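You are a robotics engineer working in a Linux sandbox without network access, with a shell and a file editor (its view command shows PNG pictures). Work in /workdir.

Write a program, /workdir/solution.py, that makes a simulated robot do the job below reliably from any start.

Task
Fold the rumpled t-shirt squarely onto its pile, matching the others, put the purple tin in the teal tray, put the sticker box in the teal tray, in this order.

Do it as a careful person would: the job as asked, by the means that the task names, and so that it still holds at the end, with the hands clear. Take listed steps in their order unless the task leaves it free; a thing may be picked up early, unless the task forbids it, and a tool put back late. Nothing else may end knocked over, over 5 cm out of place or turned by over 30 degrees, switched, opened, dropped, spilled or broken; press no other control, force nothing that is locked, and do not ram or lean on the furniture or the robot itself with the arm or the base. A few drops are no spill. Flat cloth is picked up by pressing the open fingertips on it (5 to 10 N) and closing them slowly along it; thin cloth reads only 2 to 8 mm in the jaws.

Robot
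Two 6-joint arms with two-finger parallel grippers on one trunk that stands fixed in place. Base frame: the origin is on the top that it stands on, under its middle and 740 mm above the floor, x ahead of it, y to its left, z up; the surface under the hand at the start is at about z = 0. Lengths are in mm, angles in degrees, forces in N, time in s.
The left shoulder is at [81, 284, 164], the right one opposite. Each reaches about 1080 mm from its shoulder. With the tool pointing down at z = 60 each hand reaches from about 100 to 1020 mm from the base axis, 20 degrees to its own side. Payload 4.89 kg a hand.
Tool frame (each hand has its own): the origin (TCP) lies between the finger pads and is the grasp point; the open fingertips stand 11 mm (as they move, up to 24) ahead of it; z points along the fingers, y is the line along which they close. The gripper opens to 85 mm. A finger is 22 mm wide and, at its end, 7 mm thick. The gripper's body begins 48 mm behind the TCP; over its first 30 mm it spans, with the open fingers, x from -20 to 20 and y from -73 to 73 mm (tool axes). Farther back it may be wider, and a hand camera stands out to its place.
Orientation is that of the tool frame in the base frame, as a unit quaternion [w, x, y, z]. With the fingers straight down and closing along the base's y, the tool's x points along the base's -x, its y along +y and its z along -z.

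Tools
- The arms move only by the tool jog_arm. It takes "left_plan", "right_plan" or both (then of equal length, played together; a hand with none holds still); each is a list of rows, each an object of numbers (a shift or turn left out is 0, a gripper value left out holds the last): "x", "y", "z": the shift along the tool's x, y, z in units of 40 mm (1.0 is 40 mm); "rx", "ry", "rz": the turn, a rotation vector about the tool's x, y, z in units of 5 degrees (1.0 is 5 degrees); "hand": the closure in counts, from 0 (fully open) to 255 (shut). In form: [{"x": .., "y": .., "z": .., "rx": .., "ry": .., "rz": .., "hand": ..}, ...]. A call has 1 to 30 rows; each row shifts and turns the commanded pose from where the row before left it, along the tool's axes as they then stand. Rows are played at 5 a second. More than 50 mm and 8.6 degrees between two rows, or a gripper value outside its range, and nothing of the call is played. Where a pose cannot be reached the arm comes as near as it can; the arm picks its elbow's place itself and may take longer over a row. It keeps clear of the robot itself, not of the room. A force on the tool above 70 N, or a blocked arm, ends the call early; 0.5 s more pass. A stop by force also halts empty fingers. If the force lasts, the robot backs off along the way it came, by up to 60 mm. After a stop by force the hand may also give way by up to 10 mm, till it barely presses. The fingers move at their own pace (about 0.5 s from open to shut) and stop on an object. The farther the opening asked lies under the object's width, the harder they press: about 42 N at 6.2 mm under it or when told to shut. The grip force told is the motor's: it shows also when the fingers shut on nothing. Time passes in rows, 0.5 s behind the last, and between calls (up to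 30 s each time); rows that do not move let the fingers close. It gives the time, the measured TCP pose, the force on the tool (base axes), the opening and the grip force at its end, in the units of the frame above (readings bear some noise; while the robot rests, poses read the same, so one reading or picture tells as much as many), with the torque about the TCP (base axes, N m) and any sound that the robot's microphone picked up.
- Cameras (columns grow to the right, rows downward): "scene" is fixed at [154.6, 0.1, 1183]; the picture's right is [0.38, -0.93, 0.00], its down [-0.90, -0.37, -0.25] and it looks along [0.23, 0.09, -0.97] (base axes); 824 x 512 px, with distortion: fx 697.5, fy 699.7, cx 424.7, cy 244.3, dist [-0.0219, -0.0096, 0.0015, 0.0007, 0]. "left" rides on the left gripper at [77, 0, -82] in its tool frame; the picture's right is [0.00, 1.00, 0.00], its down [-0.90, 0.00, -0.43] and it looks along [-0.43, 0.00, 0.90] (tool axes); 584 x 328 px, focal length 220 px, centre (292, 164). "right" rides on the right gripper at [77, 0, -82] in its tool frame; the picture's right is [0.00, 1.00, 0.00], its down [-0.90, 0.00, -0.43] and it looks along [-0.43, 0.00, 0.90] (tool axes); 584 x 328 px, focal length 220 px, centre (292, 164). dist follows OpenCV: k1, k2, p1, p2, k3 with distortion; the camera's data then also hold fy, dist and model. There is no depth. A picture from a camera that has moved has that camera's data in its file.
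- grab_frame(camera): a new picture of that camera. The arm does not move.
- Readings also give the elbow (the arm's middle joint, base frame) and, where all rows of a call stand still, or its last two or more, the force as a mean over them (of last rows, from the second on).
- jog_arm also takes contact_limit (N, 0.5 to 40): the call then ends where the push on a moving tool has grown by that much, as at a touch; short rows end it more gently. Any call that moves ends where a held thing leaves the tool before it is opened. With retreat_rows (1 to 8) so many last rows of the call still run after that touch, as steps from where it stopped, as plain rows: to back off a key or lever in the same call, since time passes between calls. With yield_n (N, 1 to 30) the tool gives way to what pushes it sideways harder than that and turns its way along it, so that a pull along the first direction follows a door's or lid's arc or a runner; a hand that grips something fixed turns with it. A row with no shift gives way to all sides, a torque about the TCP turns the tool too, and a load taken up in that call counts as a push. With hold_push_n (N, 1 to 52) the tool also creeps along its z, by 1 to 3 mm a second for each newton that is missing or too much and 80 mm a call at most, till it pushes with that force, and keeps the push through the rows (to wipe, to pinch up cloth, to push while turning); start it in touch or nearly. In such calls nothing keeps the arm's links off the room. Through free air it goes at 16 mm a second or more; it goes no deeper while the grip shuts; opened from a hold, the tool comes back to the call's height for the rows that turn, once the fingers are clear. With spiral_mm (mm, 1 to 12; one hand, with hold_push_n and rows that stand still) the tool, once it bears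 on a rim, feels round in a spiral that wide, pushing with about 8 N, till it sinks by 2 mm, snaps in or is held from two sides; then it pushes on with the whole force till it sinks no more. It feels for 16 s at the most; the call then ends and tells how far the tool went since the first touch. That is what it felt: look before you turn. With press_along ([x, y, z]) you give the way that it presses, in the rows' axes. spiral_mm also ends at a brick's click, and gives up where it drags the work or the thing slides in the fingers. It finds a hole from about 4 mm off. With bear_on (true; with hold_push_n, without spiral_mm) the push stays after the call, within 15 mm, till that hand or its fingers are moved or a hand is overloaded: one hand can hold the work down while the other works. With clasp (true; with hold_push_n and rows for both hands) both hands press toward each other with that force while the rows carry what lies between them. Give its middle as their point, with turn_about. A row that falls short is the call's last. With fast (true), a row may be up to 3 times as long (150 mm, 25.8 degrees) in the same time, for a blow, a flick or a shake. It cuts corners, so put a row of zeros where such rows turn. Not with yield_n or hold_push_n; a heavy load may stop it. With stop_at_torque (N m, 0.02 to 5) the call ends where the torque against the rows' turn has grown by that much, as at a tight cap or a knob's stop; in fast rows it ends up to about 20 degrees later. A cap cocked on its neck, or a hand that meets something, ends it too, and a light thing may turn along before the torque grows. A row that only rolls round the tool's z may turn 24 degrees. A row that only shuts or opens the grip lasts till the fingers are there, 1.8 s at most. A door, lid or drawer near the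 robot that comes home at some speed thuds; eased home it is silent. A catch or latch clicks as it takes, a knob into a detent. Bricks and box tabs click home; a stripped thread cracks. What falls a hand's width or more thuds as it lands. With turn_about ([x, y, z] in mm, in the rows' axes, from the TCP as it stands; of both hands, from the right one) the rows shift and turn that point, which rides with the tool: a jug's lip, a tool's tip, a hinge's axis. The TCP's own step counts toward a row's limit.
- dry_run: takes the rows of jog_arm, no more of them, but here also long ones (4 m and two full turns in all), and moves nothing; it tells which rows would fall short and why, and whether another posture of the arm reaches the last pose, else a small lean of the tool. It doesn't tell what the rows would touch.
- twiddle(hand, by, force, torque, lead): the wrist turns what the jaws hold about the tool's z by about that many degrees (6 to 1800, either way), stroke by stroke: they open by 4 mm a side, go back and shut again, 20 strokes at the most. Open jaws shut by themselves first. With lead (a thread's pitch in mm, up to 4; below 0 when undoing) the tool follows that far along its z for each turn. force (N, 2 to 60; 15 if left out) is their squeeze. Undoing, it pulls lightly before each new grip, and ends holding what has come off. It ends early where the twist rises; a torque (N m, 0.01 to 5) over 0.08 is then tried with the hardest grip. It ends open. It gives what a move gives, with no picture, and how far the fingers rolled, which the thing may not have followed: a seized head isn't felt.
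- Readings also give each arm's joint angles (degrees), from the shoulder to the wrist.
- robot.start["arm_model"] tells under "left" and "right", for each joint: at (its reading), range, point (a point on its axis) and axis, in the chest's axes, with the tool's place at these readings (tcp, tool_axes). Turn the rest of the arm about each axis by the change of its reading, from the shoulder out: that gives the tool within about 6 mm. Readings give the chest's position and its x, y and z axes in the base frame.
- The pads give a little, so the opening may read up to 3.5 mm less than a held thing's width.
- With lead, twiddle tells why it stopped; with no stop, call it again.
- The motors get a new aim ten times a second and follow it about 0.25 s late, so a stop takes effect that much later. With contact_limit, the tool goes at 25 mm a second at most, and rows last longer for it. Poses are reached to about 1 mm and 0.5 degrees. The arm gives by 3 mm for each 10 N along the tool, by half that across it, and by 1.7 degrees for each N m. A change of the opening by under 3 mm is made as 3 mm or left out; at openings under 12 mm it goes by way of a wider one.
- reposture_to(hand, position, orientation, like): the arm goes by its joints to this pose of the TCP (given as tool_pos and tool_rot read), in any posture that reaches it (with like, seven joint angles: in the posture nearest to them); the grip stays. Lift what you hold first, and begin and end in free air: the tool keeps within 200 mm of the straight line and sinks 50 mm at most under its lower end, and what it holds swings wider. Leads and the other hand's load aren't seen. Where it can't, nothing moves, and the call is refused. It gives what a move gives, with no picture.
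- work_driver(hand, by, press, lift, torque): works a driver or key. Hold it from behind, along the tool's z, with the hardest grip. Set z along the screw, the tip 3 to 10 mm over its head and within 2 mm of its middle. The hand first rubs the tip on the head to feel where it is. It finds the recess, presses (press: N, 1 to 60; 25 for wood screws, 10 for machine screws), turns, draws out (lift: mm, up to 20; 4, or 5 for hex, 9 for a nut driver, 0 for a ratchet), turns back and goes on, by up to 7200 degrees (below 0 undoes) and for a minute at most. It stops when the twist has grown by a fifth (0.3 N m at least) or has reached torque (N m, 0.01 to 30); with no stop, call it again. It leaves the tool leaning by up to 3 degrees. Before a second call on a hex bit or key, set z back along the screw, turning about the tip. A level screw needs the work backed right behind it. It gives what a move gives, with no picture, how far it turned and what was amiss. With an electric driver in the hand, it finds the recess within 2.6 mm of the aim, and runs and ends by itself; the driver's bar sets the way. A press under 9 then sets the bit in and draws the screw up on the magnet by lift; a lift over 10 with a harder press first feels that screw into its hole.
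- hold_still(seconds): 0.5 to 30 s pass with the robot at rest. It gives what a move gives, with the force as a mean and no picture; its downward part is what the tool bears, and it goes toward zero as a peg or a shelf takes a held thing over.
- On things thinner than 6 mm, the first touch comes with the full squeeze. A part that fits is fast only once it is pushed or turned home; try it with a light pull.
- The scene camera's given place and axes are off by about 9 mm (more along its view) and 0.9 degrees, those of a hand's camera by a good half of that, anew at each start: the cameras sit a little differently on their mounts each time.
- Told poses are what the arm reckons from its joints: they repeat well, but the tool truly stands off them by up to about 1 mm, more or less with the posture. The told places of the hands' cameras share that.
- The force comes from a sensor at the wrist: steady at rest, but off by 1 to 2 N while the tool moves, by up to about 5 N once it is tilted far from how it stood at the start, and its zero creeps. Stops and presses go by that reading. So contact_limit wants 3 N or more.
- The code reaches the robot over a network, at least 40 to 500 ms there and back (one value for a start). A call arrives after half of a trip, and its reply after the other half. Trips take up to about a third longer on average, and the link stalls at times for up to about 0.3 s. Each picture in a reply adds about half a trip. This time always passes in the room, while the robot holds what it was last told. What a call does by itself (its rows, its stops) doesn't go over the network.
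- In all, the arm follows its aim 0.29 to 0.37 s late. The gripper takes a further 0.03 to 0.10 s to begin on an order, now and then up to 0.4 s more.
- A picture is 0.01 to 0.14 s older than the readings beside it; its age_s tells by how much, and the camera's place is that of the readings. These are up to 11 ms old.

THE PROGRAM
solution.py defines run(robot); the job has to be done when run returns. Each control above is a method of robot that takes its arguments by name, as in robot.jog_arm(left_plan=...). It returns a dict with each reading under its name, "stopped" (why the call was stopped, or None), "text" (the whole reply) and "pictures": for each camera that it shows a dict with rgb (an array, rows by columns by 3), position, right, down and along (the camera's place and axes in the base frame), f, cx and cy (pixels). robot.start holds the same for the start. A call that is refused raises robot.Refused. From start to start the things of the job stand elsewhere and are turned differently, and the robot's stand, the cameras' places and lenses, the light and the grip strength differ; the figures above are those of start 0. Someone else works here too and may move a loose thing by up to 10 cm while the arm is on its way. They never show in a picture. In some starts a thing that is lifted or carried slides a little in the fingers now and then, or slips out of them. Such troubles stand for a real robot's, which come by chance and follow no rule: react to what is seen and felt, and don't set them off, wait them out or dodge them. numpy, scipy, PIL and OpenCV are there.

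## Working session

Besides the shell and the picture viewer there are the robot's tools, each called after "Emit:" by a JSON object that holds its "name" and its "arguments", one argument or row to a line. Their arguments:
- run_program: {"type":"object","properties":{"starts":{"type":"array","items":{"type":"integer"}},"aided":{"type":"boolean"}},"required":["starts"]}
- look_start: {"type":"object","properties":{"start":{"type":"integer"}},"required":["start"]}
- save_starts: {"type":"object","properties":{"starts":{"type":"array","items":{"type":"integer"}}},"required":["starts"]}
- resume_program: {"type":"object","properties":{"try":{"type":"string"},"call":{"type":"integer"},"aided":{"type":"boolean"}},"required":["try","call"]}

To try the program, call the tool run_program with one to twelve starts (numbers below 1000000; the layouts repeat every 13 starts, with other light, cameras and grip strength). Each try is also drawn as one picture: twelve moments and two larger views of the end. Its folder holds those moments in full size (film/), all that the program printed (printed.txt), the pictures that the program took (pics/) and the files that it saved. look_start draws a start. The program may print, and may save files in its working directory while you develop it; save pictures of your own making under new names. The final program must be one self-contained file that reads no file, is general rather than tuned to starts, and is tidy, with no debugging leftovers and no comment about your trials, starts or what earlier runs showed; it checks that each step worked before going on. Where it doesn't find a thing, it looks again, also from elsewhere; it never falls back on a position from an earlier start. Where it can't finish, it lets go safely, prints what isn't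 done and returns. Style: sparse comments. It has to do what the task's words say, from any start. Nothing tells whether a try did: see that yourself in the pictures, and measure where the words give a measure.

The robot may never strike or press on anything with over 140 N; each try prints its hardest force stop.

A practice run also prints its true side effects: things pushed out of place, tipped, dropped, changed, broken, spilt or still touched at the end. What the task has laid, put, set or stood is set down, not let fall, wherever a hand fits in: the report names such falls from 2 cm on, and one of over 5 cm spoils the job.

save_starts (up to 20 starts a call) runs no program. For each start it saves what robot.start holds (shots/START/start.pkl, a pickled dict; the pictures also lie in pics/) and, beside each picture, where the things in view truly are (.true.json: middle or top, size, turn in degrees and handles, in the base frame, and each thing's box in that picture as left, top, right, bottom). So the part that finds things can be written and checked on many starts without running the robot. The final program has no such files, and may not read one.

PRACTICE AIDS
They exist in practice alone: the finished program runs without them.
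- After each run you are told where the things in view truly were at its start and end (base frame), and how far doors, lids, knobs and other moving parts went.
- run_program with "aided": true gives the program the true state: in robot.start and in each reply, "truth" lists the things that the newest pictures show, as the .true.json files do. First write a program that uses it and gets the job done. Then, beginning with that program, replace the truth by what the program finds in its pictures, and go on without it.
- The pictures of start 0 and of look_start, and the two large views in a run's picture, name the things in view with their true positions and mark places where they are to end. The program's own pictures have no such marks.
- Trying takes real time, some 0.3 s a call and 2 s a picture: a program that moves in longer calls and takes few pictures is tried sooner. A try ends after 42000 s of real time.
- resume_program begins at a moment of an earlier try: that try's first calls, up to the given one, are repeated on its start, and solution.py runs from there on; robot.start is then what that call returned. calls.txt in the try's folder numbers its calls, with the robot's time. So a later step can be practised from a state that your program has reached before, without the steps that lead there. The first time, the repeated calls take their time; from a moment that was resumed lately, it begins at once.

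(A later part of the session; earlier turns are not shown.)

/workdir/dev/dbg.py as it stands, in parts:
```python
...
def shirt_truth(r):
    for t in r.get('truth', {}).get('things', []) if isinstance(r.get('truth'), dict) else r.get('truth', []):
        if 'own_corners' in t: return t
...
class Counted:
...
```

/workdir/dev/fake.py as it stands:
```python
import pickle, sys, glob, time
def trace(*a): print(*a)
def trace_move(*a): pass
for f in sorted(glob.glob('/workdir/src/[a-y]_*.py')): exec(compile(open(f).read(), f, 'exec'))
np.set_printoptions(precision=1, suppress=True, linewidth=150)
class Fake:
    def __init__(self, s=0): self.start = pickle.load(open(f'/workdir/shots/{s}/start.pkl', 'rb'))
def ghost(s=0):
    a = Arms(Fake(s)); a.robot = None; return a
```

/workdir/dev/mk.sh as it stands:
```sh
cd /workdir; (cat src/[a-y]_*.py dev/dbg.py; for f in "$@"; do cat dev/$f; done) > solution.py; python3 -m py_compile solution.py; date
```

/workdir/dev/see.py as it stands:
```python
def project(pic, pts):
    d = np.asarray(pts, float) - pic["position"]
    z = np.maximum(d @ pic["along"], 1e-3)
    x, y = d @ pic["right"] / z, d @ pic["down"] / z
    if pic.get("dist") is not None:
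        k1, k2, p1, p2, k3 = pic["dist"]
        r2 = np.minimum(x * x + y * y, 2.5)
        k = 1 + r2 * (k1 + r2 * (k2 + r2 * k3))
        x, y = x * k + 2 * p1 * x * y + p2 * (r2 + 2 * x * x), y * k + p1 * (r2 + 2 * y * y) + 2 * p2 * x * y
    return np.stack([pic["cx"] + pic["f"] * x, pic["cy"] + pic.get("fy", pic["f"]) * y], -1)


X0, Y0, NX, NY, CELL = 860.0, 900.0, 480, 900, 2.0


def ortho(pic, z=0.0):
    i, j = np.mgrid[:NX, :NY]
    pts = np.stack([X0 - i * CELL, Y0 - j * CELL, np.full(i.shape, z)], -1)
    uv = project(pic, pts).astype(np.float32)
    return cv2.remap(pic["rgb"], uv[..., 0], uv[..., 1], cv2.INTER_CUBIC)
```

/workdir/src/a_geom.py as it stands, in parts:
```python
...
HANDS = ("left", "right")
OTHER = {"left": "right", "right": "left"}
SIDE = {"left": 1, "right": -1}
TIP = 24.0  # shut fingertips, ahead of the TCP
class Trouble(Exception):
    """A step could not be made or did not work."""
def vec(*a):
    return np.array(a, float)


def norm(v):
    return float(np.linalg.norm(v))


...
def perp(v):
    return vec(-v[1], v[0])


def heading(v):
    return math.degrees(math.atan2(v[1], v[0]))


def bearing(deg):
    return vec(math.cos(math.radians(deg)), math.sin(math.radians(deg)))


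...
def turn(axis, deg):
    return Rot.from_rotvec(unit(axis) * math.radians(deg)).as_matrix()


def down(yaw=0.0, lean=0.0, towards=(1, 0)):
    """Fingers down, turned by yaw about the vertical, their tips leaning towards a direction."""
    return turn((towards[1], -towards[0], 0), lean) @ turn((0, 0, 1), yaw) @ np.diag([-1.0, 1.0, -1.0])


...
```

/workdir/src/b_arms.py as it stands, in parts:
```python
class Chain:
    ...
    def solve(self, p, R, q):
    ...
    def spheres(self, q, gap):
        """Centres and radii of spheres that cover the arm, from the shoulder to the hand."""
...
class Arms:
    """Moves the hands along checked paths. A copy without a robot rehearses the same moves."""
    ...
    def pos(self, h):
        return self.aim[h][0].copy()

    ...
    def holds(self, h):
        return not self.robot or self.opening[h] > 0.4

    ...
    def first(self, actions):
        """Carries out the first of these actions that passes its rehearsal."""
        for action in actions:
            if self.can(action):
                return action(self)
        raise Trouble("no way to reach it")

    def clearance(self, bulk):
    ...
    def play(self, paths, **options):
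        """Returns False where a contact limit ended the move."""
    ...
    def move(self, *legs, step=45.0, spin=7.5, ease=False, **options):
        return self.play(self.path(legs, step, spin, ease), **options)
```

View /workdir/pics/v.png

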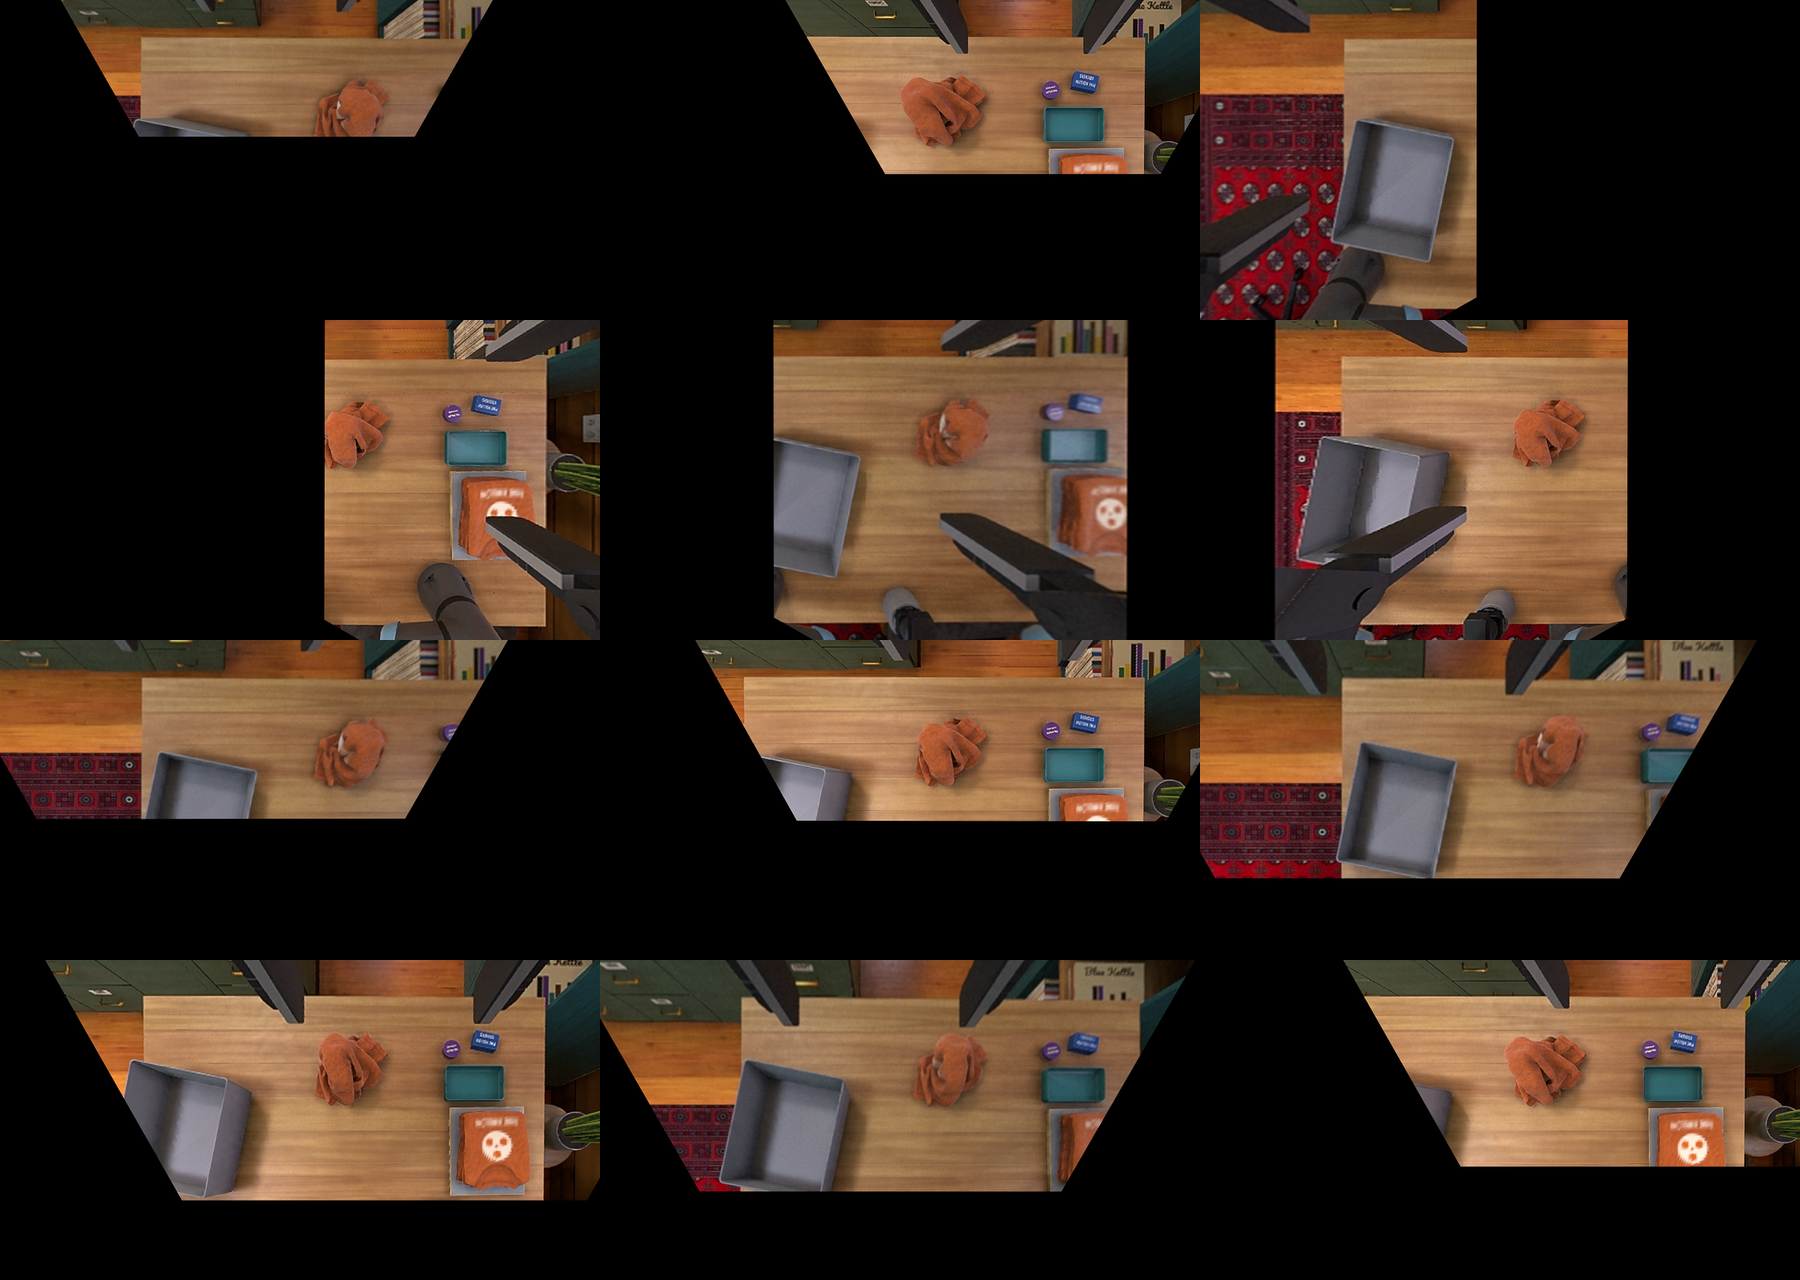

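```bash
cd /workdir; cat > src/c_cloth.py <<'E'
def tip_at(p, R, gap=None):
    return vec(*p) - TIP * R[:, 2], R, gap


def rise(a, hands, z):
    low = [h for h in hands if a.pos(h)[2] < z - 5]
    if low:
        a.move({h: ((*a.pos(h)[:2], z),) for h in low})


def park(a, h):
    place = vec(400, 285, 470) if h == "left" else vec(430, -430, 450)
    if norm(a.pos(h) - place) > 20:
        rise(a, [h], 170)
        a.move({h: (place, down(), 30)})


def travel(a, goals):
    """Takes hands to poses over the table, with the idle one out of the way."""
    if len(goals) == 1:
        park(a, OTHER[next(iter(goals))])
    rise(a, goals, 150)
    over = {h: ((*p[:2], max(p[2], 150)), R, gap) for h, (p, R, gap) in goals.items()}
    ways = [[over], *([{h: over[h]} for h in order] for order in itertools.permutations(goals))]
    a.first([lambda a, way=way: a.move(*way, goals) for way in ways])


def pinch(a, spots, gap=26, z=0.0):
    """Presses open fingertips on the cloth at {hand: (xy, yaw)} and closes them slowly."""
    travel(a, {h: ((*xy, z + 110), down(yaw), gap) for h, (xy, yaw) in spots.items()})
    a.move({h: ((*xy, z + 33),) for h, (xy, yaw) in spots.items()})
    gaps = [gap, gap, *np.linspace(gap, 13, int((gap - 13) / 6) + 1), 0]
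    a.play({h: [(*a.aim[h], g) for g in gaps] for h in spots}, hold_push_n=7)
    if not all(a.holds(h) for h in spots):
        raise Trouble("the pinch caught nothing")


def release(a, hands, gap=22, back=32):
    a.move({h: (None, None, gap) for h in hands})
    clear = {h: a.pos(h) - back * a.aim[h][1][:, 2] + (0, 0, 8) for h in hands}
    upright = {h: turn(np.cross(a.aim[h][1][:, 2], (0, 0, -1)) + 1e-9, math.degrees(math.acos(min(1, -a.aim[h][1][2, 2])))) @ a.aim[h][1] for h in hands}
    a.move({h: (clear[h],) for h in hands}, {h: (clear[h] + (0, 0, 95), upright[h]) for h in hands})


def fold_over(a, moves, lean, z=0.0, gap=26, land=14):
    """Pinches at the starts of {hand: (start, end, yaw)} and turns the cloth over to the ends."""
    pinch(a, {h: (p, yaw) for h, (p, q, yaw) in moves.items()}, gap, z)
    n = 6 + int(max(norm(q - p) for p, q, _ in moves.values()) / 70)
    legs = []
    for s in np.linspace(0, 1, n + 1)[1:]:
        legs.append({h: tip_at((*(p + (q - p) * (1 - math.cos(s * math.pi)) / 2),
                                z + 4 + 0.35 * norm(q - p) * math.sin(s * math.pi) + (land - 4) * s), down(yaw, lean * s, p - q))
                     for h, (p, q, yaw) in moves.items()})
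    a.move(*legs)
    if not all(a.holds(h) for h in moves):
        raise Trouble("the cloth slipped out")
    release(a, list(moves))


E
cat > dev/exp.py <<'E'
def snap(a, tag, cams=('scene',)):
    from PIL import Image
    for c in cams:
        r = a.robot.grab_frame(camera=c)
        Image.fromarray(ortho(r['pictures'][c])).save(f'{tag}_{c}.png')
        pickle.dump(r, open(f'{tag}_{c}.pkl', 'wb'))
        t = shirt_truth(r)
        if t: trace('SNAP', tag, c, t)
    return shirt_truth(r)
def view(a, tag, y=60, x=470, z=400):
    travel(a, {'right': ((x - 130, y, z), down(), 85)})
    return snap(a, tag, ('right',))
E
cat > dev/e10.py <<'E'
def folds(a):
    for side, hem, sl in ((1, vec(250, 220), vec(565, 240)), (-1, vec(246, -78), vec(565, -120))):
        def mirror(p):
            mid = 71 + (62 - 71) * (p[0] - 235) / 417
            return vec(p[0], 2 * (mid + side * 95) - p[1])
        order = ('right', 'left') if side > 0 else ('left', 'right')
        a.first([lambda a, f=f, lean=lean: fold_over(a, {f: (sl, mirror(sl), 0), OTHER[f]: (hem, mirror(hem), 0)}, lean) for lean in (45, 30) for f in order])
    if a.robot: view(a, 'b')
    p = {'left': vec(243, 148), 'right': vec(240, -6)}
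    a.first([lambda a, lean=lean: fold_over(a, {h: (p[h], vec(628, p[h][1] - 6), -90 * SIDE[h]) for h in HANDS}, lean, z=3, land=22) for lean in (45, 35, 25)])
def carry(a, xf, yc):
    pinch(a, {'right': ((xf + 18, yc), 90)}, gap=44, z=10)
    L = 215
    a.move(*[{'right': tip_at((xf + 18 + L * (1 - math.cos(t)), yc, 8 + L * math.sin(t)), down(90))} for t in np.radians([20, 40, 60, 80])], {'right': ((xf + 200, yc, 360),)}, step=35)
    if a.robot: snap(a, 'd', ('scene', 'left'))
    R = down(90, 45, (-1, 0))
    px, py = 266 - 114, -281
    a.move({'right': tip_at((300, py + 60, 330), R)}, {'right': tip_at((px - 5, py, 54 + 235), R)}, step=35, ease=True)
    if a.robot: snap(a, 'e', ('scene',))
    a.move({'right': tip_at((px + 40, py, 54 + 195), R)}, {'right': tip_at((px + 170, py, 54 + 60), R)}, {'right': tip_at((px + 229 - 12, py, 54 + 14), R)}, step=30)
    release(a, ['right'], 40)
    a.move({'right': ((420, -281, 330), down(0, 30, (-1, 0)), 85)})
def run(robot):
    a = Arms(Counted(robot))
    folds(a)
    t = view(a, 'c')
    carry(a, min(c[0] for c in t['corners']), 66)
    t = snap(a, 'f', ('scene', 'right'))
E
cat > dev/t2.py <<'E'
exec(open('/workdir/dev/fake.py').read()); exec(open('/workdir/dev/e10.py').read())
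a=ghost(10)
travel(a, {'right': ((340,60,400), down(), 85)})
t=time.time(); folds(a); carry(a,438,66); print('ok',time.time()-t)
E
python3 dev/t2.py; sh dev/mk.sh see.py exp.py e10.py
```

```text
cannot too near the other arm at [320.  29. 155.]
cannot too near the other arm at [355.   8. 154.]
cannot too near the other arm at [250.  72. 157.]
cannot no way to reach it
cannot the left hand cannot reach [246.  69.  62.]
cannot too near the other arm at [320.  29. 155.]
cannot too near the other arm at [355.   8. 154.]
cannot too near the other arm at [250.  72. 157.]
cannot no way to reach it
ok 1.9943532943725586
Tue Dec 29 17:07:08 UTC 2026
```

Emit:
{"name": "resume_program", "arguments": {
  "try": "008_start10",
  "call": 48,
  "aided": true
}}

```text
start 10: the program ran to its end; ended at 232 s after 38 calls; force stops 0; side effects: none; picture: runs/012_start10/film.png
truly, at the start (base frame, mm): orange t-shirt middle [518.0, 59.0, 32.0], its own corners (two of the hem, then the upper outer ends) [[439.0, 55.0, 1.0], [511.0, 64.0, 1.0], [567.0, -39.0, 1.0], [463.0, 136.0, 1.0]], the middle of its top edge [602.0, 37.0, 5.0], 20% lying open; purple tin middle [585.0, -228.0, 9.0], turned 91.0 degrees; tee tray top [473.0, -309.0, 4.0], turned 88.0 degrees; sticker box middle [597.0, -340.0, 10.0], turned 106.0 degrees; teal tray middle [473.0, -309.0, 11.0], turned 88.0 degrees; folded orange t-shirt middle [266.0, -281.0, 43.0], turned 92.0 degrees; shirt basket middle [349.0, 489.0, 45.0], turned -164.0 degrees; folded orange t-shirt middle [266.0, -273.0, 22.0], turned 90.0 degrees; shirt board middle [267.0, -276.0, 6.0], turned 91.0 degrees
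truly, at the end (base frame, mm): orange t-shirt middle [285.0, -275.0, 73.0], its own corners (two of the hem, then the upper outer ends) [[213.0, -254.0, 58.0], [221.0, -301.0, 68.0], [261.0, -312.0, 89.0], [262.0, -229.0, 72.0]], the middle of its top edge [171.0, -277.0, 66.0], 26% lying open; purple tin middle [585.0, -228.0, 9.0], turned 91.0 degrees; tee tray top [473.0, -309.0, 4.0], turned 88.0 degrees; sticker box middle [597.0, -340.0, 10.0], turned 106.0 degrees; folded orange t-shirt middle [266.0, -281.0, 43.0], turned 92.0 degrees; teal tray middle [473.0, -309.0, 11.0], turned 88.0 degrees; folded orange t-shirt middle [266.0, -273.0, 22.0], turned 90.0 degrees; shirt board middle [267.0, -276.0, 6.0], turned 91.0 degrees
```

```bash
cd /workdir; grep -v "^           " runs/012_start10/log.txt | cut -c1-260 | grep -i "hold\|SNAP\|stop\|\['"; python3 - <<'E'
from PIL import Image
import pickle
W=Image.new('RGB',(1700,1000))
d='/workdir/runs/012_start10/'
for i,t in enumerate(['b_right','c_right']):
    W.paste(Image.open(d+t+'.png').crop((300,70,540,330)).resize((420,455),Image.LANCZOS),(i*420,0))
for i,t in enumerate(['d_scene','e_scene','f_right']):
    p=list(pickle.load(open(d+t+'.pkl','rb'))['pictures'].values())[0]['rgb']
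    im=Image.fromarray(p)
    if t=='f_right': im=im.resize((876,492),Image.LANCZOS)
    W.paste(im,[(850,0),(0,480),(824,500)][i])
W.save('pics/v.png')
E
```

```text
    #3 t=148.9 w=64388 n=6 {'hold_push_n': 7} | r [566, 241, 27] e=[1, 1, -6] F=[0.4, 0.0, 6.1] g=2.7/11.9 | l [250, 220, 27] e=[0, 0, -6] F=[-0.4, -2.0, 7.7] g=2.4/28.8  
    #9 t=164.8 w=64538 n=6 {'hold_push_n': 7} | r [566, -119, 26] e=[1, 1, -7] F=[0.0, 1.0, 7.0] g=4.5/6.7 | l [246, -78, 27] e=[0, 0, -6] F=[-0.7, 0.8, 8.7] g=2.4/29.0  
SNAP b right {'name': 'orange t-shirt', 'centre': [451.0, 70.0, 8.0], 'corners': [[226.0, 159.0, 7.0], [224.0, -23.0, 7.0], [641.0, -19.0, 10.0], [640.0, 157.0, 7.0]], 'top_z': 36.0, 'own_corners': [[236.0, 103.0, 9.0], [225.0, 35.0, 13.0], [544.0, 29.0, 19.0]
    #18 t=187.5 w=64659 n=6 {'hold_push_n': 7} | l [242, 148, 28] e=[-1, 0, -8] F=[-0.8, -0.1, 7.1] g=4.5/7.2 | r [240, -6, 28] e=[0, 0, -8] F=[-0.2, -0.8, 6.8] g=2.1/29.1  
SNAP c right {'name': 'orange t-shirt', 'centre': [539.0, 69.0, 14.0], 'corners': [[439.0, -21.0, 9.0], [640.0, -24.0, 41.0], [637.0, 158.0, 7.0], [444.0, 166.0, 11.0]], 'top_z': 41.0, 'own_corners': [[639.0, 99.0, 5.0], [636.0, 14.0, 8.0], [548.0, 33.0, 8.0],
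    #27 t=211.6 w=64782 n=9 {'hold_push_n': 7} | r [456, 66, 29] e=[-1, 0, -14] F=[-0.3, 0.6, 7.1] g=4.5/29.4  
SNAP d scene {'name': 'orange t-shirt', 'centre': [637.0, 70.0, 247.0], 'corners': [[582.0, 126.0, 332.0], [600.0, -4.0, 336.0], [671.0, 2.0, 155.0], [689.0, 155.0, 177.0]], 'top_z': 353.0, 'own_corners': [[650.0, 122.0, 143.0], [650.0, 36.0, 156.0], [639.0, 4
SNAP d left {'name': 'orange t-shirt', 'centre': [641.0, 70.0, 246.0], 'corners': [[583.0, 127.0, 330.0], [601.0, -4.0, 334.0], [682.0, 1.0, 157.0], [697.0, 155.0, 179.0]], 'top_z': 352.0, 'own_corners': [[657.0, 125.0, 143.0], [660.0, 35.0, 156.0], [644.0, 44
SNAP e scene {'name': 'orange t-shirt', 'centre': [158.0, -276.0, 196.0], 'corners': [[126.0, -360.0, 278.0], [190.0, -345.0, 115.0], [220.0, -214.0, 148.0], [126.0, -195.0, 177.0]], 'top_z': 302.0, 'own_corners': [[204.0, -253.0, 87.0], [169.0, -306.0, 107.0]
SNAP f scene {'name': 'orange t-shirt', 'centre': [285.0, -275.0, 73.0], 'corners': [[175.0, -338.0, 66.0], [372.0, -365.0, 70.0], [368.0, -203.0, 70.0], [190.0, -188.0, 64.0]], 'top_z': 104.0, 'own_corners': [[213.0, -254.0, 58.0], [221.0, -301.0, 68.0], [261
SNAP f right {'name': 'orange t-shirt', 'centre': [285.0, -275.0, 73.0], 'corners': [[175.0, -338.0, 66.0], [372.0, -365.0, 70.0], [368.0, -203.0, 70.0], [190.0, -188.0, 64.0]], 'top_z': 104.0, 'own_corners': [[213.0, -254.0, 58.0], [221.0, -301.0, 68.0], [261
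```

View /workdir/pics/v.png

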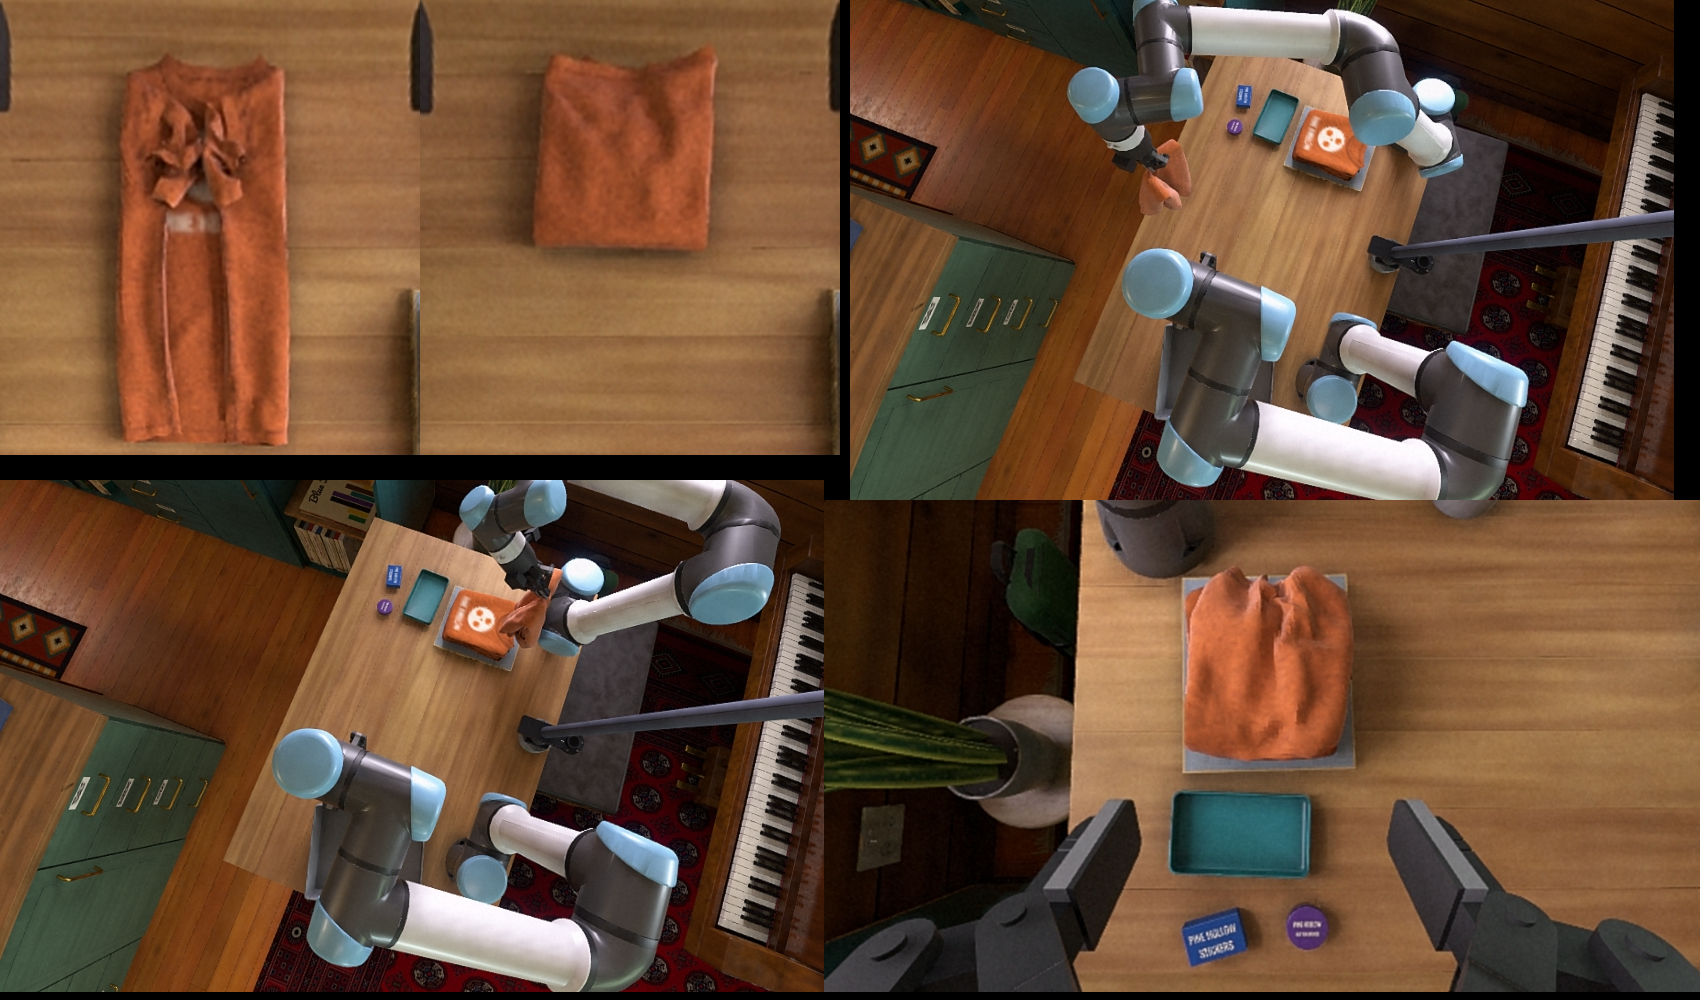

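```bash
cd /workdir; cat > dev/t4.py <<'E'
exec(open('/workdir/dev/fake.py').read())
a=ghost(0)
piles={0:(259,-294,96),1:(264,-269,81),3:(264,-226,86),6:(282,-557,92),7:(258,-566,84),8:(275,-311,96),9:(247,-180,73),12:(236,-240,86)}
def ik(h,p,R):
    c=a.chain[h]; q=a.joints[h]; p0,R0=a.aim[h]
    R0=down(90*SIDE[h]*0)
    r=Rot.from_matrix(R@R0.T).as_rotvec()
    for s in np.linspace(0.15,1,7):
        q2=c.solve(p0*(1-s)+p*s,Rot.from_rotvec(r*s).as_matrix()@R0,q)
        if q2 is not None: q=q2
    return q2
for k,(px,py,yaw) in piles.items():
    u=bearing(yaw-90); v=perp(u); best=[]
    for pitch in (45,60,75,90):
      for half in (55,75):
        c=35*math.sin(math.radians(pitch))**2
        tip=vec(px,py)-u*(114-c)
        z=54+229-c*0.6
        cloth=np.array([(*(vec(px,py)-u*114+v*t),zz) for t in (-95,-50,0,50,95) for zz in (60,120,180,240)])
        B={h:{} for h in HANDS}
        for h in HANDS:
            for sp in (-30,-15,0,15,30,45):
              for cam in (1,-1):
                R=turn((*v,0),pitch)@turn((*u,0),-SIDE[h]*sp)@down(yaw-90+90*cam)
                p=vec(*(tip+SIDE[h]*half*v),z)-24*R[:,2]
                q=ik(h,p,R)
                if q is not None: B[h][sp,cam]=a.chain[h].spheres(q,3)
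        for l in B['left']:
            for r in B['right']:
                room=a.clearance({'left':B['left'][l],'right':B['right'][r]})
                cc,rr=B['right'][r]
                room['cloth']=(np.linalg.norm(cc[:14,None]-cloth,axis=2)-rr[:14,None]).min()
                room={k:v for k,v in room.items() if 'things' not in k}
                best.append((round(min(room.values())),pitch,half,l,r,min(room,key=room.get)))
    best.sort(reverse=True); print(k,*best[:4],sep='\n   ')
E
python3 dev/t4.py
```

```text
0
   (33, 90, 75, (45, -1), (-30, 1), 'cloth')
   (33, 75, 75, (45, -1), (-30, 1), 'cloth')
   (33, 60, 75, (45, -1), (-30, 1), 'cloth')
   (33, 45, 75, (45, -1), (-30, 1), 'cloth')
1
   (28, 45, 75, (45, -1), (-30, 1), 'cloth')
   (25, 60, 75, (45, -1), (-30, 1), 'cloth')
   (23, 75, 75, (45, -1), (-30, 1), 'cloth')
   (22, 90, 75, (45, -1), (-30, 1), 'cloth')
3
   (47, 60, 75, (45, -1), (-30, 1), 'the other arm')
   (47, 45, 75, (45, -1), (-30, 1), 'the other arm')
   (46, 75, 75, (45, -1), (-30, 1), 'cloth')
   (45, 90, 75, (45, -1), (-30, 1), 'cloth')
6
   (27, 75, 75, (30, 1), (0, 1), 'the mast, left')
   (26, 75, 55, (30, 1), (15, 1), 'the mast, left')
   (19, 75, 55, (30, -1), (-15, 1), 'the other arm')
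   (17, 90, 75, (45, 1), (-15, 1), 'the other arm')
7
   (30, 75, 75, (30, 1), (0, 1), 'the other arm')
   (13, 60, 75, (30, 1), (0, 1), 'the mast, left')
   (13, 60, 55, (30, 1), (15, 1), 'the mast, left')
   (12, 60, 55, (30, -1), (-15, 1), 'the mast, left')
8
   (47, 90, 75, (45, -1), (-30, 1), 'the other arm')
   (47, 75, 75, (45, -1), (-30, 1), 'the other arm')
   (47, 60, 75, (45, -1), (-30, 1), 'cloth')
   (47, 45, 75, (45, -1), (-30, 1), 'the other arm')
9
   (47, 60, 75, (45, -1), (-30, 1), 'the other arm')
   (47, 45, 75, (45, -1), (-30, 1), 'the other arm')
   (41, 75, 75, (45, -1), (-30, 1), 'cloth')
   (39, 45, 55, (45, -1), (-15, 1), 'cloth')
12
   (20, 45, 75, (45, -1), (-30, 1), 'cloth')
   (16, 60, 75, (45, -1), (-30, 1), 'cloth')
   (14, 90, 75, (45, -1), (-30, 1), 'cloth')
   (14, 75, 75, (45, -1), (-30, 1), 'cloth')
```

```bash
cd /workdir; cat >> src/c_cloth.py <<'E'
def carry_to_pile(a, packet, pile, style):
    """Lifts the packet by the corners of its fold and lays it, turned over, from the pile's collar end on."""
    pitch, last_pitch, splay, camera = style
    half = packet.width / 2 - 17
    fold, length = packet.centre - packet.axis * (packet.length / 2 - 15), packet.length - 22

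    def hold(centre, axis, z, pitch=0.0, share=0.0):
        side = perp(axis)
        return {h: tip_at((*(centre + SIDE[h] * half * side), z),
                          turn((*side, 0), pitch) @ turn((*axis, 0), -share * splay[h]) @ down(heading(axis) + 90 * camera[h])) for h in HANDS}

    pinch(a, {h: (fold + SIDE[h] * half * perp(packet.axis), heading(packet.axis) + 90 * camera[h]) for h in HANDS}, 38, 6)
    high = pile.top + length + 35
    a.move(*[hold(fold + packet.axis * x, packet.axis, z, p) for x, z, p in ((10, 70, 0), (50, 160, 0), (110, high, 15))], step=35, ease=False)
    if not all(a.holds(h) for h in HANDS):
        raise Trouble("the packet slipped out")
    collar = pile.centre - pile.axis * packet.length / 2
    jut = 30 * math.sin(math.radians(pitch)) ** 2
    a.move(hold(collar + pile.axis * 170, pile.axis, high, pitch, 1), hold(collar + pile.axis * (jut - 4), pile.axis, pile.top + length + 10 - jut / 2, pitch, 1), step=30, ease=True)
    if a.robot: snap(a, 'e', ('scene',))
    a.move(*[hold(collar + pile.axis * x, pile.axis, pile.top + z, pitch + (last_pitch - pitch) * s, 1)
             for x, z, s in ((jut + 25, length - 30 - jut / 2, 0), (length - 40, 55, 0.7), (length + 8, 12, 1))], step=25)
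    release(a, HANDS, 30)


E
cat > dev/t4.py <<'E'
exec(open('/workdir/dev/fake.py').read())
from types import SimpleNamespace as NS
def trace(*a): pass
piles={0:(259,-294,96),1:(264,-269,81),3:(264,-226,86),6:(282,-557,92),7:(258,-566,84),8:(275,-311,96),9:(247,-180,73),12:(236,-240,86)}
YC={6:-150,7:-150,9:145}
orig=Arms.clearance
rec={}
def cl(self,b):
    r=orig(self,b)
    for k,v in r.items():
        if 'things' not in k: rec[k]=min(rec.get(k,1e9),v)
    cc,rr=b['right']; rec['cloth']=min(rec.get('cloth',1e9),(np.linalg.norm(cc[:14,None]-cloth,axis=2)-rr[:14,None]).min()) if b['right'][0][-1,2]>200 and b['right'][0][-1,0]<px else rec.get('cloth',1e9)
    return r
Arms.clearance=cl
for k in map(int,sys.argv[1:]):
    px,py,yaw=piles[k]
    u=bearing(yaw-90); v=perp(u)
    cloth=np.array([(*(vec(px,py)-u*114+v*t),zz) for t in (-95,-50,0,50,95) for zz in (60,120,180,240)])
    pile=NS(centre=vec(px,py),axis=u,top=54); packet=NS(centre=vec(540,YC.get(k,50)),axis=vec(1,0),length=225,width=190)
    a0=ghost(0); park(a0,'left'); park(a0,'right'); res=[]
    for pitch in (45,60,75):
        for sl in (0,20,35):
            for sr in (-15,0,20):
                for cam in ((-1,1),(1,1)) if k in (6,7) else ((-1,1),):
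                    a=copy.copy(a0); a.aim,a.joints,a.opening=dict(a0.aim),dict(a0.joints),dict(a0.opening); rec.clear()
                    try:
                        carry_to_pile(a,packet,pile,(pitch,45,dict(left=sl,right=sr),dict(zip(HANDS,cam))))
                        c=rec.pop('cloth'); print(k,pitch,sl,sr,cam,'OK',round(min(rec.values())),min(rec,key=rec.get),'cloth',round(c))
                    except Trouble as e:
                        if k in (6,7) and pitch>50 and sl>0: print(k,pitch,sl,sr,cam,e)
E
python3 dev/t4.py 0 12 > /tmp/o1 & python3 dev/t4.py 7 > /tmp/o2; wait; cat /tmp/o1 /tmp/o2
```

```text
0 45 0 -15 (-1, 1) OK 0 the other arm cloth -39
0 45 0 0 (-1, 1) OK 23 the other arm cloth -20
0 45 20 -15 (-1, 1) OK 3 the other arm cloth -39
0 45 20 0 (-1, 1) OK 24 the other arm cloth -20
0 45 20 20 (-1, 1) OK 27 the other arm cloth 24
0 45 35 -15 (-1, 1) OK 3 the other arm cloth -39
0 45 35 0 (-1, 1) OK 23 the other arm cloth -20
0 45 35 20 (-1, 1) OK 34 the other arm cloth 24
0 60 0 -15 (-1, 1) OK 8 the other arm cloth -32
0 60 0 0 (-1, 1) OK 25 the other arm cloth -13
0 60 20 -15 (-1, 1) OK 11 the other arm cloth -32
0 60 20 0 (-1, 1) OK 29 the other arm cloth -13
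0 60 20 20 (-1, 1) OK 27 the other arm cloth 25
0 60 35 -15 (-1, 1) OK 12 the other arm cloth -32
0 60 35 0 (-1, 1) OK 29 the other arm cloth -13
0 60 35 20 (-1, 1) OK 34 the other arm cloth 25
0 75 0 -15 (-1, 1) OK 9 the other arm cloth -30
0 75 0 0 (-1, 1) OK 25 the other arm cloth -10
0 75 20 -15 (-1, 1) OK 12 the other arm cloth -30
0 75 20 0 (-1, 1) OK 27 the other arm cloth -10
0 75 20 20 (-1, 1) OK 27 the other arm cloth 26
0 75 35 -15 (-1, 1) OK 14 the other arm cloth -30
0 75 35 0 (-1, 1) OK 27 the other arm cloth -10
0 75 35 20 (-1, 1) OK 34 the other arm cloth 26
12 45 0 -15 (-1, 1) OK 13 right arm's own links cloth -50
12 45 0 0 (-1, 1) OK 34 the other arm cloth -25
12 45 20 -15 (-1, 1) OK 13 right arm's own links cloth -50
12 45 20 0 (-1, 1) OK 34 the other arm cloth -25
12 45 20 20 (-1, 1) OK 27 the other arm cloth 4
12 45 35 -15 (-1, 1) OK 13 right arm's own links cloth -50
12 45 35 0 (-1, 1) OK 34 the other arm cloth -25
12 45 35 20 (-1, 1) OK 34 the other arm cloth 4
12 60 0 -15 (-1, 1) OK 14 right arm's own links cloth -50
12 60 0 0 (-1, 1) OK 34 the other arm cloth -23
12 60 20 -15 (-1, 1) OK 14 right arm's own links cloth -50
12 60 20 0 (-1, 1) OK 34 the other arm cloth -23
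12 60 20 20 (-1, 1) OK 27 the other arm cloth 3
12 60 35 -15 (-1, 1) OK 14 right arm's own links cloth -50
12 60 35 0 (-1, 1) OK 34 the other arm cloth -23
12 60 35 20 (-1, 1) OK 34 the other arm cloth 3
12 75 0 -15 (-1, 1) OK 8 right arm's own links cloth -48
12 75 0 0 (-1, 1) OK 31 right arm's own links cloth -22
12 75 20 -15 (-1, 1) OK 8 right arm's own links cloth -48
12 75 20 0 (-1, 1) OK 31 right arm's own links cloth -22
12 75 20 20 (-1, 1) OK 27 the other arm cloth 3
12 75 35 -15 (-1, 1) OK 8 right arm's own links cloth -48
12 75 35 0 (-1, 1) OK 31 right arm's own links cloth -22
12 75 35 20 (-1, 1) OK 34 the other arm cloth 3
7 60 20 -15 (-1, 1) the left hand cannot reach [ 483. -219.  311.]
7 60 20 -15 (1, 1) no way to reach it
7 60 20 0 (-1, 1) the left hand cannot reach [ 483. -219.  311.]
7 60 20 0 (1, 1) no way to reach it
7 60 20 20 (-1, 1) the left hand cannot reach [ 478. -228.  311.]
7 60 20 20 (1, 1) no way to reach it
7 60 35 -15 (-1, 1) too near the other arm at [ 241. -472.  278.]
7 60 35 -15 (1, 1) no way to reach it
7 60 35 0 (-1, 1) too near the other arm at [ 216. -469.  272.]
7 60 35 0 (1, 1) no way to reach it
7 60 35 20 (-1, 1) too near the other arm at [ 199. -468.  268.]
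7 60 35 20 (1, 1) no way to reach it
7 75 20 -15 (-1, 1) the left hand cannot reach [ 484. -219.  309.]
7 75 20 -15 (1, 1) no way to reach it
7 75 20 0 (-1, 1) the left hand cannot reach [ 484. -219.  309.]
7 75 20 0 (1, 1) no way to reach it
7 75 20 20 (-1, 1) the left hand cannot reach [ 492. -202.  310.]
7 75 20 20 (1, 1) no way to reach it
7 75 35 -15 (-1, 1) the left hand cannot reach [ 356. -459.  298.]
7 75 35 -15 (1, 1) no way to reach it
7 75 35 0 (-1, 1) the left hand cannot reach [ 356. -459.  298.]
7 75 35 0 (1, 1) no way to reach it
7 75 35 20 (-1, 1) the left hand cannot reach [ 357. -457.  298.]
7 75 35 20 (1, 1) no way to reach it
```

```bash
cd /workdir; cat > dev/t5.py <<'E'
exec(open('/workdir/dev/fake.py').read())
a=ghost(0)
piles={6:(282,-557,92),7:(258,-566,84)}
def ik(h,p,R,cam):
    c=a.chain[h]; q=a.joints[h]; p0,R0=a.aim[h]
    for s in (0.3,0.6,1): q=c.solve(p0,down(90*cam*s),q)
    R0=down(90*cam)
    r=Rot.from_matrix(R@R0.T).as_rotvec()
    for s in np.linspace(0.1,1,9):
        q2=c.solve(p0*(1-s)+p*s,Rot.from_rotvec(r*s).as_matrix()@R0,q)
        if q2 is not None: q=q2
    return q2
k=int(sys.argv[1]); px,py,yaw=piles[k]
u=bearing(yaw-90); v=perp(u); half=78
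B={h:{} for h in HANDS}
cloth=np.array([(*(vec(px,py)-u*112+v*t),zz) for t in (-95,-50,0,50,95) for zz in (60,120,180,240)])
for h in HANDS:
    for pitch in (45,60,75,90):
        c=30*math.sin(math.radians(pitch))**2
        for sp in (-15,0,15,25,35,45,55):
            cam=-SIDE[h]
            R=turn((*v,0),pitch)@turn((*u,0),-SIDE[h]*sp)@down(yaw-90+90*cam)
            p=vec(*(vec(px,py)-u*(116-c)+SIDE[h]*half*v),54+213-c/2)-24*R[:,2]
            q=ik(h,p,R,cam)
            if q is not None: B[h][pitch,sp]=a.chain[h].spheres(q,3),q
print(k,'left',{l:B['left'][l][1][2].round() for l in B['left']})
best=[]
for l in B['left']:
    for r in B['right']:
        room=a.clearance({'left':B['left'][l][0],'right':B['right'][r][0]})
        cc,rr=B['right'][r][0]
        room={k:v for k,v in room.items() if 'things' not in k}
        best.append((round(min(room.values())),l,r,min(room,key=room.get),round((np.linalg.norm(cc[:14,None]-cloth,axis=2)-rr[:14,None]).min()),B['left'][l][1].round()))
best.sort(key=lambda b:-b[0]); print(*best[:16],sep='\n')
E
python3 dev/t5.py 6 > /tmp/o1 & python3 dev/t5.py 7 > /tmp/o2; wait; cat /tmp/o1 /tmp/o2 | sed 's/np.float64//g'
```

```text
6 left {(45, 25): (40.0), (45, 35): (57.0), (45, 45): (67.0), (45, 55): (74.0), (60, 25): (39.0), (60, 35): (57.0), (60, 45): (66.0), (60, 55): (71.0), (75, 25): (34.0), (75, 35): (57.0), (75, 45): (62.0), (75, 55): (66.0), (90, 45): (42.0), (90, 55): (56.0)}
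(16, (75, 25), (60, -15), 'the other arm', 51, array([ 56.,  60.,  34.,  70.,  15., -30.]))
(14, (75, 25), (45, -15), 'the other arm', 43, array([ 56.,  60.,  34.,  70.,  15., -30.]))
(13, (60, 25), (45, -15), 'the mast, left', 43, array([ 58.,  55.,  39.,  91.,  27., -17.]))
(9, (60, 25), (60, -15), 'the other arm', 51, array([ 58.,  55.,  39.,  91.,  27., -17.]))
(5, (75, 25), (75, -15), 'the other arm', 51, array([ 56.,  60.,  34.,  70.,  15., -30.]))
(-6, (45, 25), (45, -15), 'the mast, left', 43, array([ 61.,  51.,  40.,  99.,  40., -13.]))
(-6, (45, 25), (60, -15), 'the mast, left', 51, array([ 61.,  51.,  40.,  99.,  40., -13.]))
(-6, (75, 25), (45, 0), 'the other arm', 36, array([ 56.,  60.,  34.,  70.,  15., -30.]))
(-7, (60, 25), (75, -15), 'the other arm', 51, array([ 58.,  55.,  39.,  91.,  27., -17.]))
(-7, (75, 25), (60, 0), 'the other arm', 44, array([ 56.,  60.,  34.,  70.,  15., -30.]))
(-8, (75, 35), (60, -15), 'the other arm', 51, array([ 56.,  54.,  57., 129.,  13.,  10.]))
(-10, (75, 35), (45, -15), 'the other arm', 43, array([ 56.,  54.,  57., 129.,  13.,  10.]))
(-11, (60, 35), (45, -15), 'the other arm', 43, array([ 58.,  49.,  57., 125.,  26.,   2.]))
(-13, (60, 35), (60, -15), 'the other arm', 51, array([ 58.,  49.,  57., 125.,  26.,   2.]))
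(-14, (60, 25), (45, 0), 'the other arm', 36, array([ 58.,  55.,  39.,  91.,  27., -17.]))
(-16, (75, 25), (90, -15), 'the other arm', 51, array([ 56.,  60.,  34.,  70.,  15., -30.]))
7 left {(45, 25): (30.0), (45, 35): (51.0), (45, 45): (64.0), (45, 55): (71.0), (60, 25): (19.0), (60, 35): (49.0), (60, 45): (62.0), (60, 55): (68.0), (75, 35): (45.0), (75, 45): (60.0), (75, 55): (62.0), (90, 45): (29.0), (90, 55): (48.0)}
(8, (60, 25), (45, -15), 'the other arm', 26, array([ 59.,  63.,  19.,  66.,  28., -33.]))
(3, (60, 25), (60, -15), 'the other arm', 34, array([ 59.,  63.,  19.,  66.,  28., -33.]))
(-8, (45, 25), (45, -15), 'the mast, left', 26, array([ 61.,  56.,  30.,  84.,  40., -25.]))
(-11, (45, 25), (60, -15), 'the other arm', 34, array([ 61.,  56.,  30.,  84.,  40., -25.]))
(-12, (60, 25), (75, -15), 'the other arm', 38, array([ 59.,  63.,  19.,  66.,  28., -33.]))
(-13, (75, 35), (60, -15), 'the other arm', 34, array([ 57.,  55.,  45.,  85.,  13., -24.]))
(-15, (60, 35), (45, -15), 'the other arm', 26, array([ 58.,  52.,  49., 103.,  24., -15.]))
(-15, (75, 35), (45, -15), 'the other arm', 26, array([ 57.,  55.,  45.,  85.,  13., -24.]))
(-19, (60, 25), (45, 0), 'the other arm', 17, array([ 59.,  63.,  19.,  66.,  28., -33.]))
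(-19, (60, 35), (60, -15), 'the other arm', 34, array([ 58.,  52.,  49., 103.,  24., -15.]))
(-22, (75, 35), (75, -15), 'the other arm', 38, array([ 57.,  55.,  45.,  85.,  13., -24.]))
(-23, (45, 35), (45, -15), 'the other arm', 26, array([ 61.,  48.,  51., 112.,  36., -14.]))
(-24, (60, 25), (60, 0), 'the other arm', 25, array([ 59.,  63.,  19.,  66.,  28., -33.]))
(-27, (45, 25), (75, -15), 'the other arm', 38, array([ 61.,  56.,  30.,  84.,  40., -25.]))
(-31, (45, 35), (60, -15), 'the other arm', 34, array([ 61.,  48.,  51., 112.,  36., -14.]))
(-32, (45, 25), (45, 0), 'the other arm', 17, array([ 61.,  56.,  30.,  84.,  40., -25.]))
```

```bash
cd /workdir; grep -n grab runs/012_start10/calls.txt | tail -8; cat > dev/e11.py <<'E'
from types import SimpleNamespace as NS
def run(robot):
    a = Arms(Counted(robot))
    pile = NS(centre=vec(266, -281), axis=bearing(2), top=54)
    packet = NS(centre=vec(548, 70), axis=vec(1, 0), length=217, width=184)
    carry_to_pile(a, packet, pile, (45, 45, dict(left=20, right=20), dict(left=-1, right=1)))
    park(a, 'left')
    a.move({'right': ((420, -281, 330), down(0, 30, (-1, 0)), 85)})
    t = snap(a, 'f', ('scene', 'right'))
    a.move({'right': ((380, -281, 250), down(90, 0, (-1, 0)), 85)}, {'right': ((266, -150, 250), down(-90, 0, (-1, 0)), 85)})
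    t = snap(a, 'g', ('right',))
E
sh dev/mk.sh see.py exp.py e11.py
```

```text
48:48 132.3 s grab_frame
63:63 175.3 s grab_frame
72:72 202.5 s grab_frame
77:77 215.5 s grab_frame
78:78 216.1 s grab_frame
80:80 221.5 s grab_frame
85:85 231.8 s grab_frame
86:86 232.3 s grab_frame
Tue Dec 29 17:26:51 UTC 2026
```

Emit:
{"name": "resume_program", "arguments": {
  "try": "012_start10",
  "call": 72,
  "aided": true
}}

```text
start 10: the program ran to its end; ended at 248 s after 16 calls; force stops 0; side effects: none; picture: runs/013_start10/film.png
truly, at the start (base frame, mm): orange t-shirt middle [518.0, 59.0, 32.0], its own corners (two of the hem, then the upper outer ends) [[439.0, 55.0, 1.0], [511.0, 64.0, 1.0], [567.0, -39.0, 1.0], [463.0, 136.0, 1.0]], the middle of its top edge [602.0, 37.0, 5.0], 20% lying open; purple tin middle [585.0, -228.0, 9.0], turned 91.0 degrees; tee tray top [473.0, -309.0, 4.0], turned 88.0 degrees; sticker box middle [597.0, -340.0, 10.0], turned 106.0 degrees; teal tray middle [473.0, -309.0, 11.0], turned 88.0 degrees; folded orange t-shirt middle [266.0, -281.0, 43.0], turned 92.0 degrees; shirt basket middle [349.0, 489.0, 45.0], turned -164.0 degrees; folded orange t-shirt middle [266.0, -273.0, 22.0], turned 90.0 degrees; shirt board middle [267.0, -276.0, 6.0], turned 91.0 degrees
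truly, at the end (base frame, mm): orange t-shirt middle [271.0, -292.0, 68.0], its own corners (two of the hem, then the upper outer ends) [[203.0, -239.0, 64.0], [210.0, -406.0, 47.0], [214.0, -355.0, 69.0], [250.0, -260.0, 67.0]], the middle of its top edge [172.0, -305.0, 56.0], 30% lying open; purple tin middle [585.0, -228.0, 9.0], turned 91.0 degrees; tee tray top [473.0, -309.0, 4.0], turned 88.0 degrees; sticker box middle [597.0, -340.0, 10.0], turned 106.0 degrees; folded orange t-shirt middle [267.0, -281.0, 43.0], turned 93.0 degrees; folded orange t-shirt middle [266.0, -274.0, 22.0], turned 90.0 degrees; shirt board middle [267.0, -276.0, 6.0], turned 91.0 degrees; teal tray middle [473.0, -309.0, 11.0], turned 88.0 degrees
```

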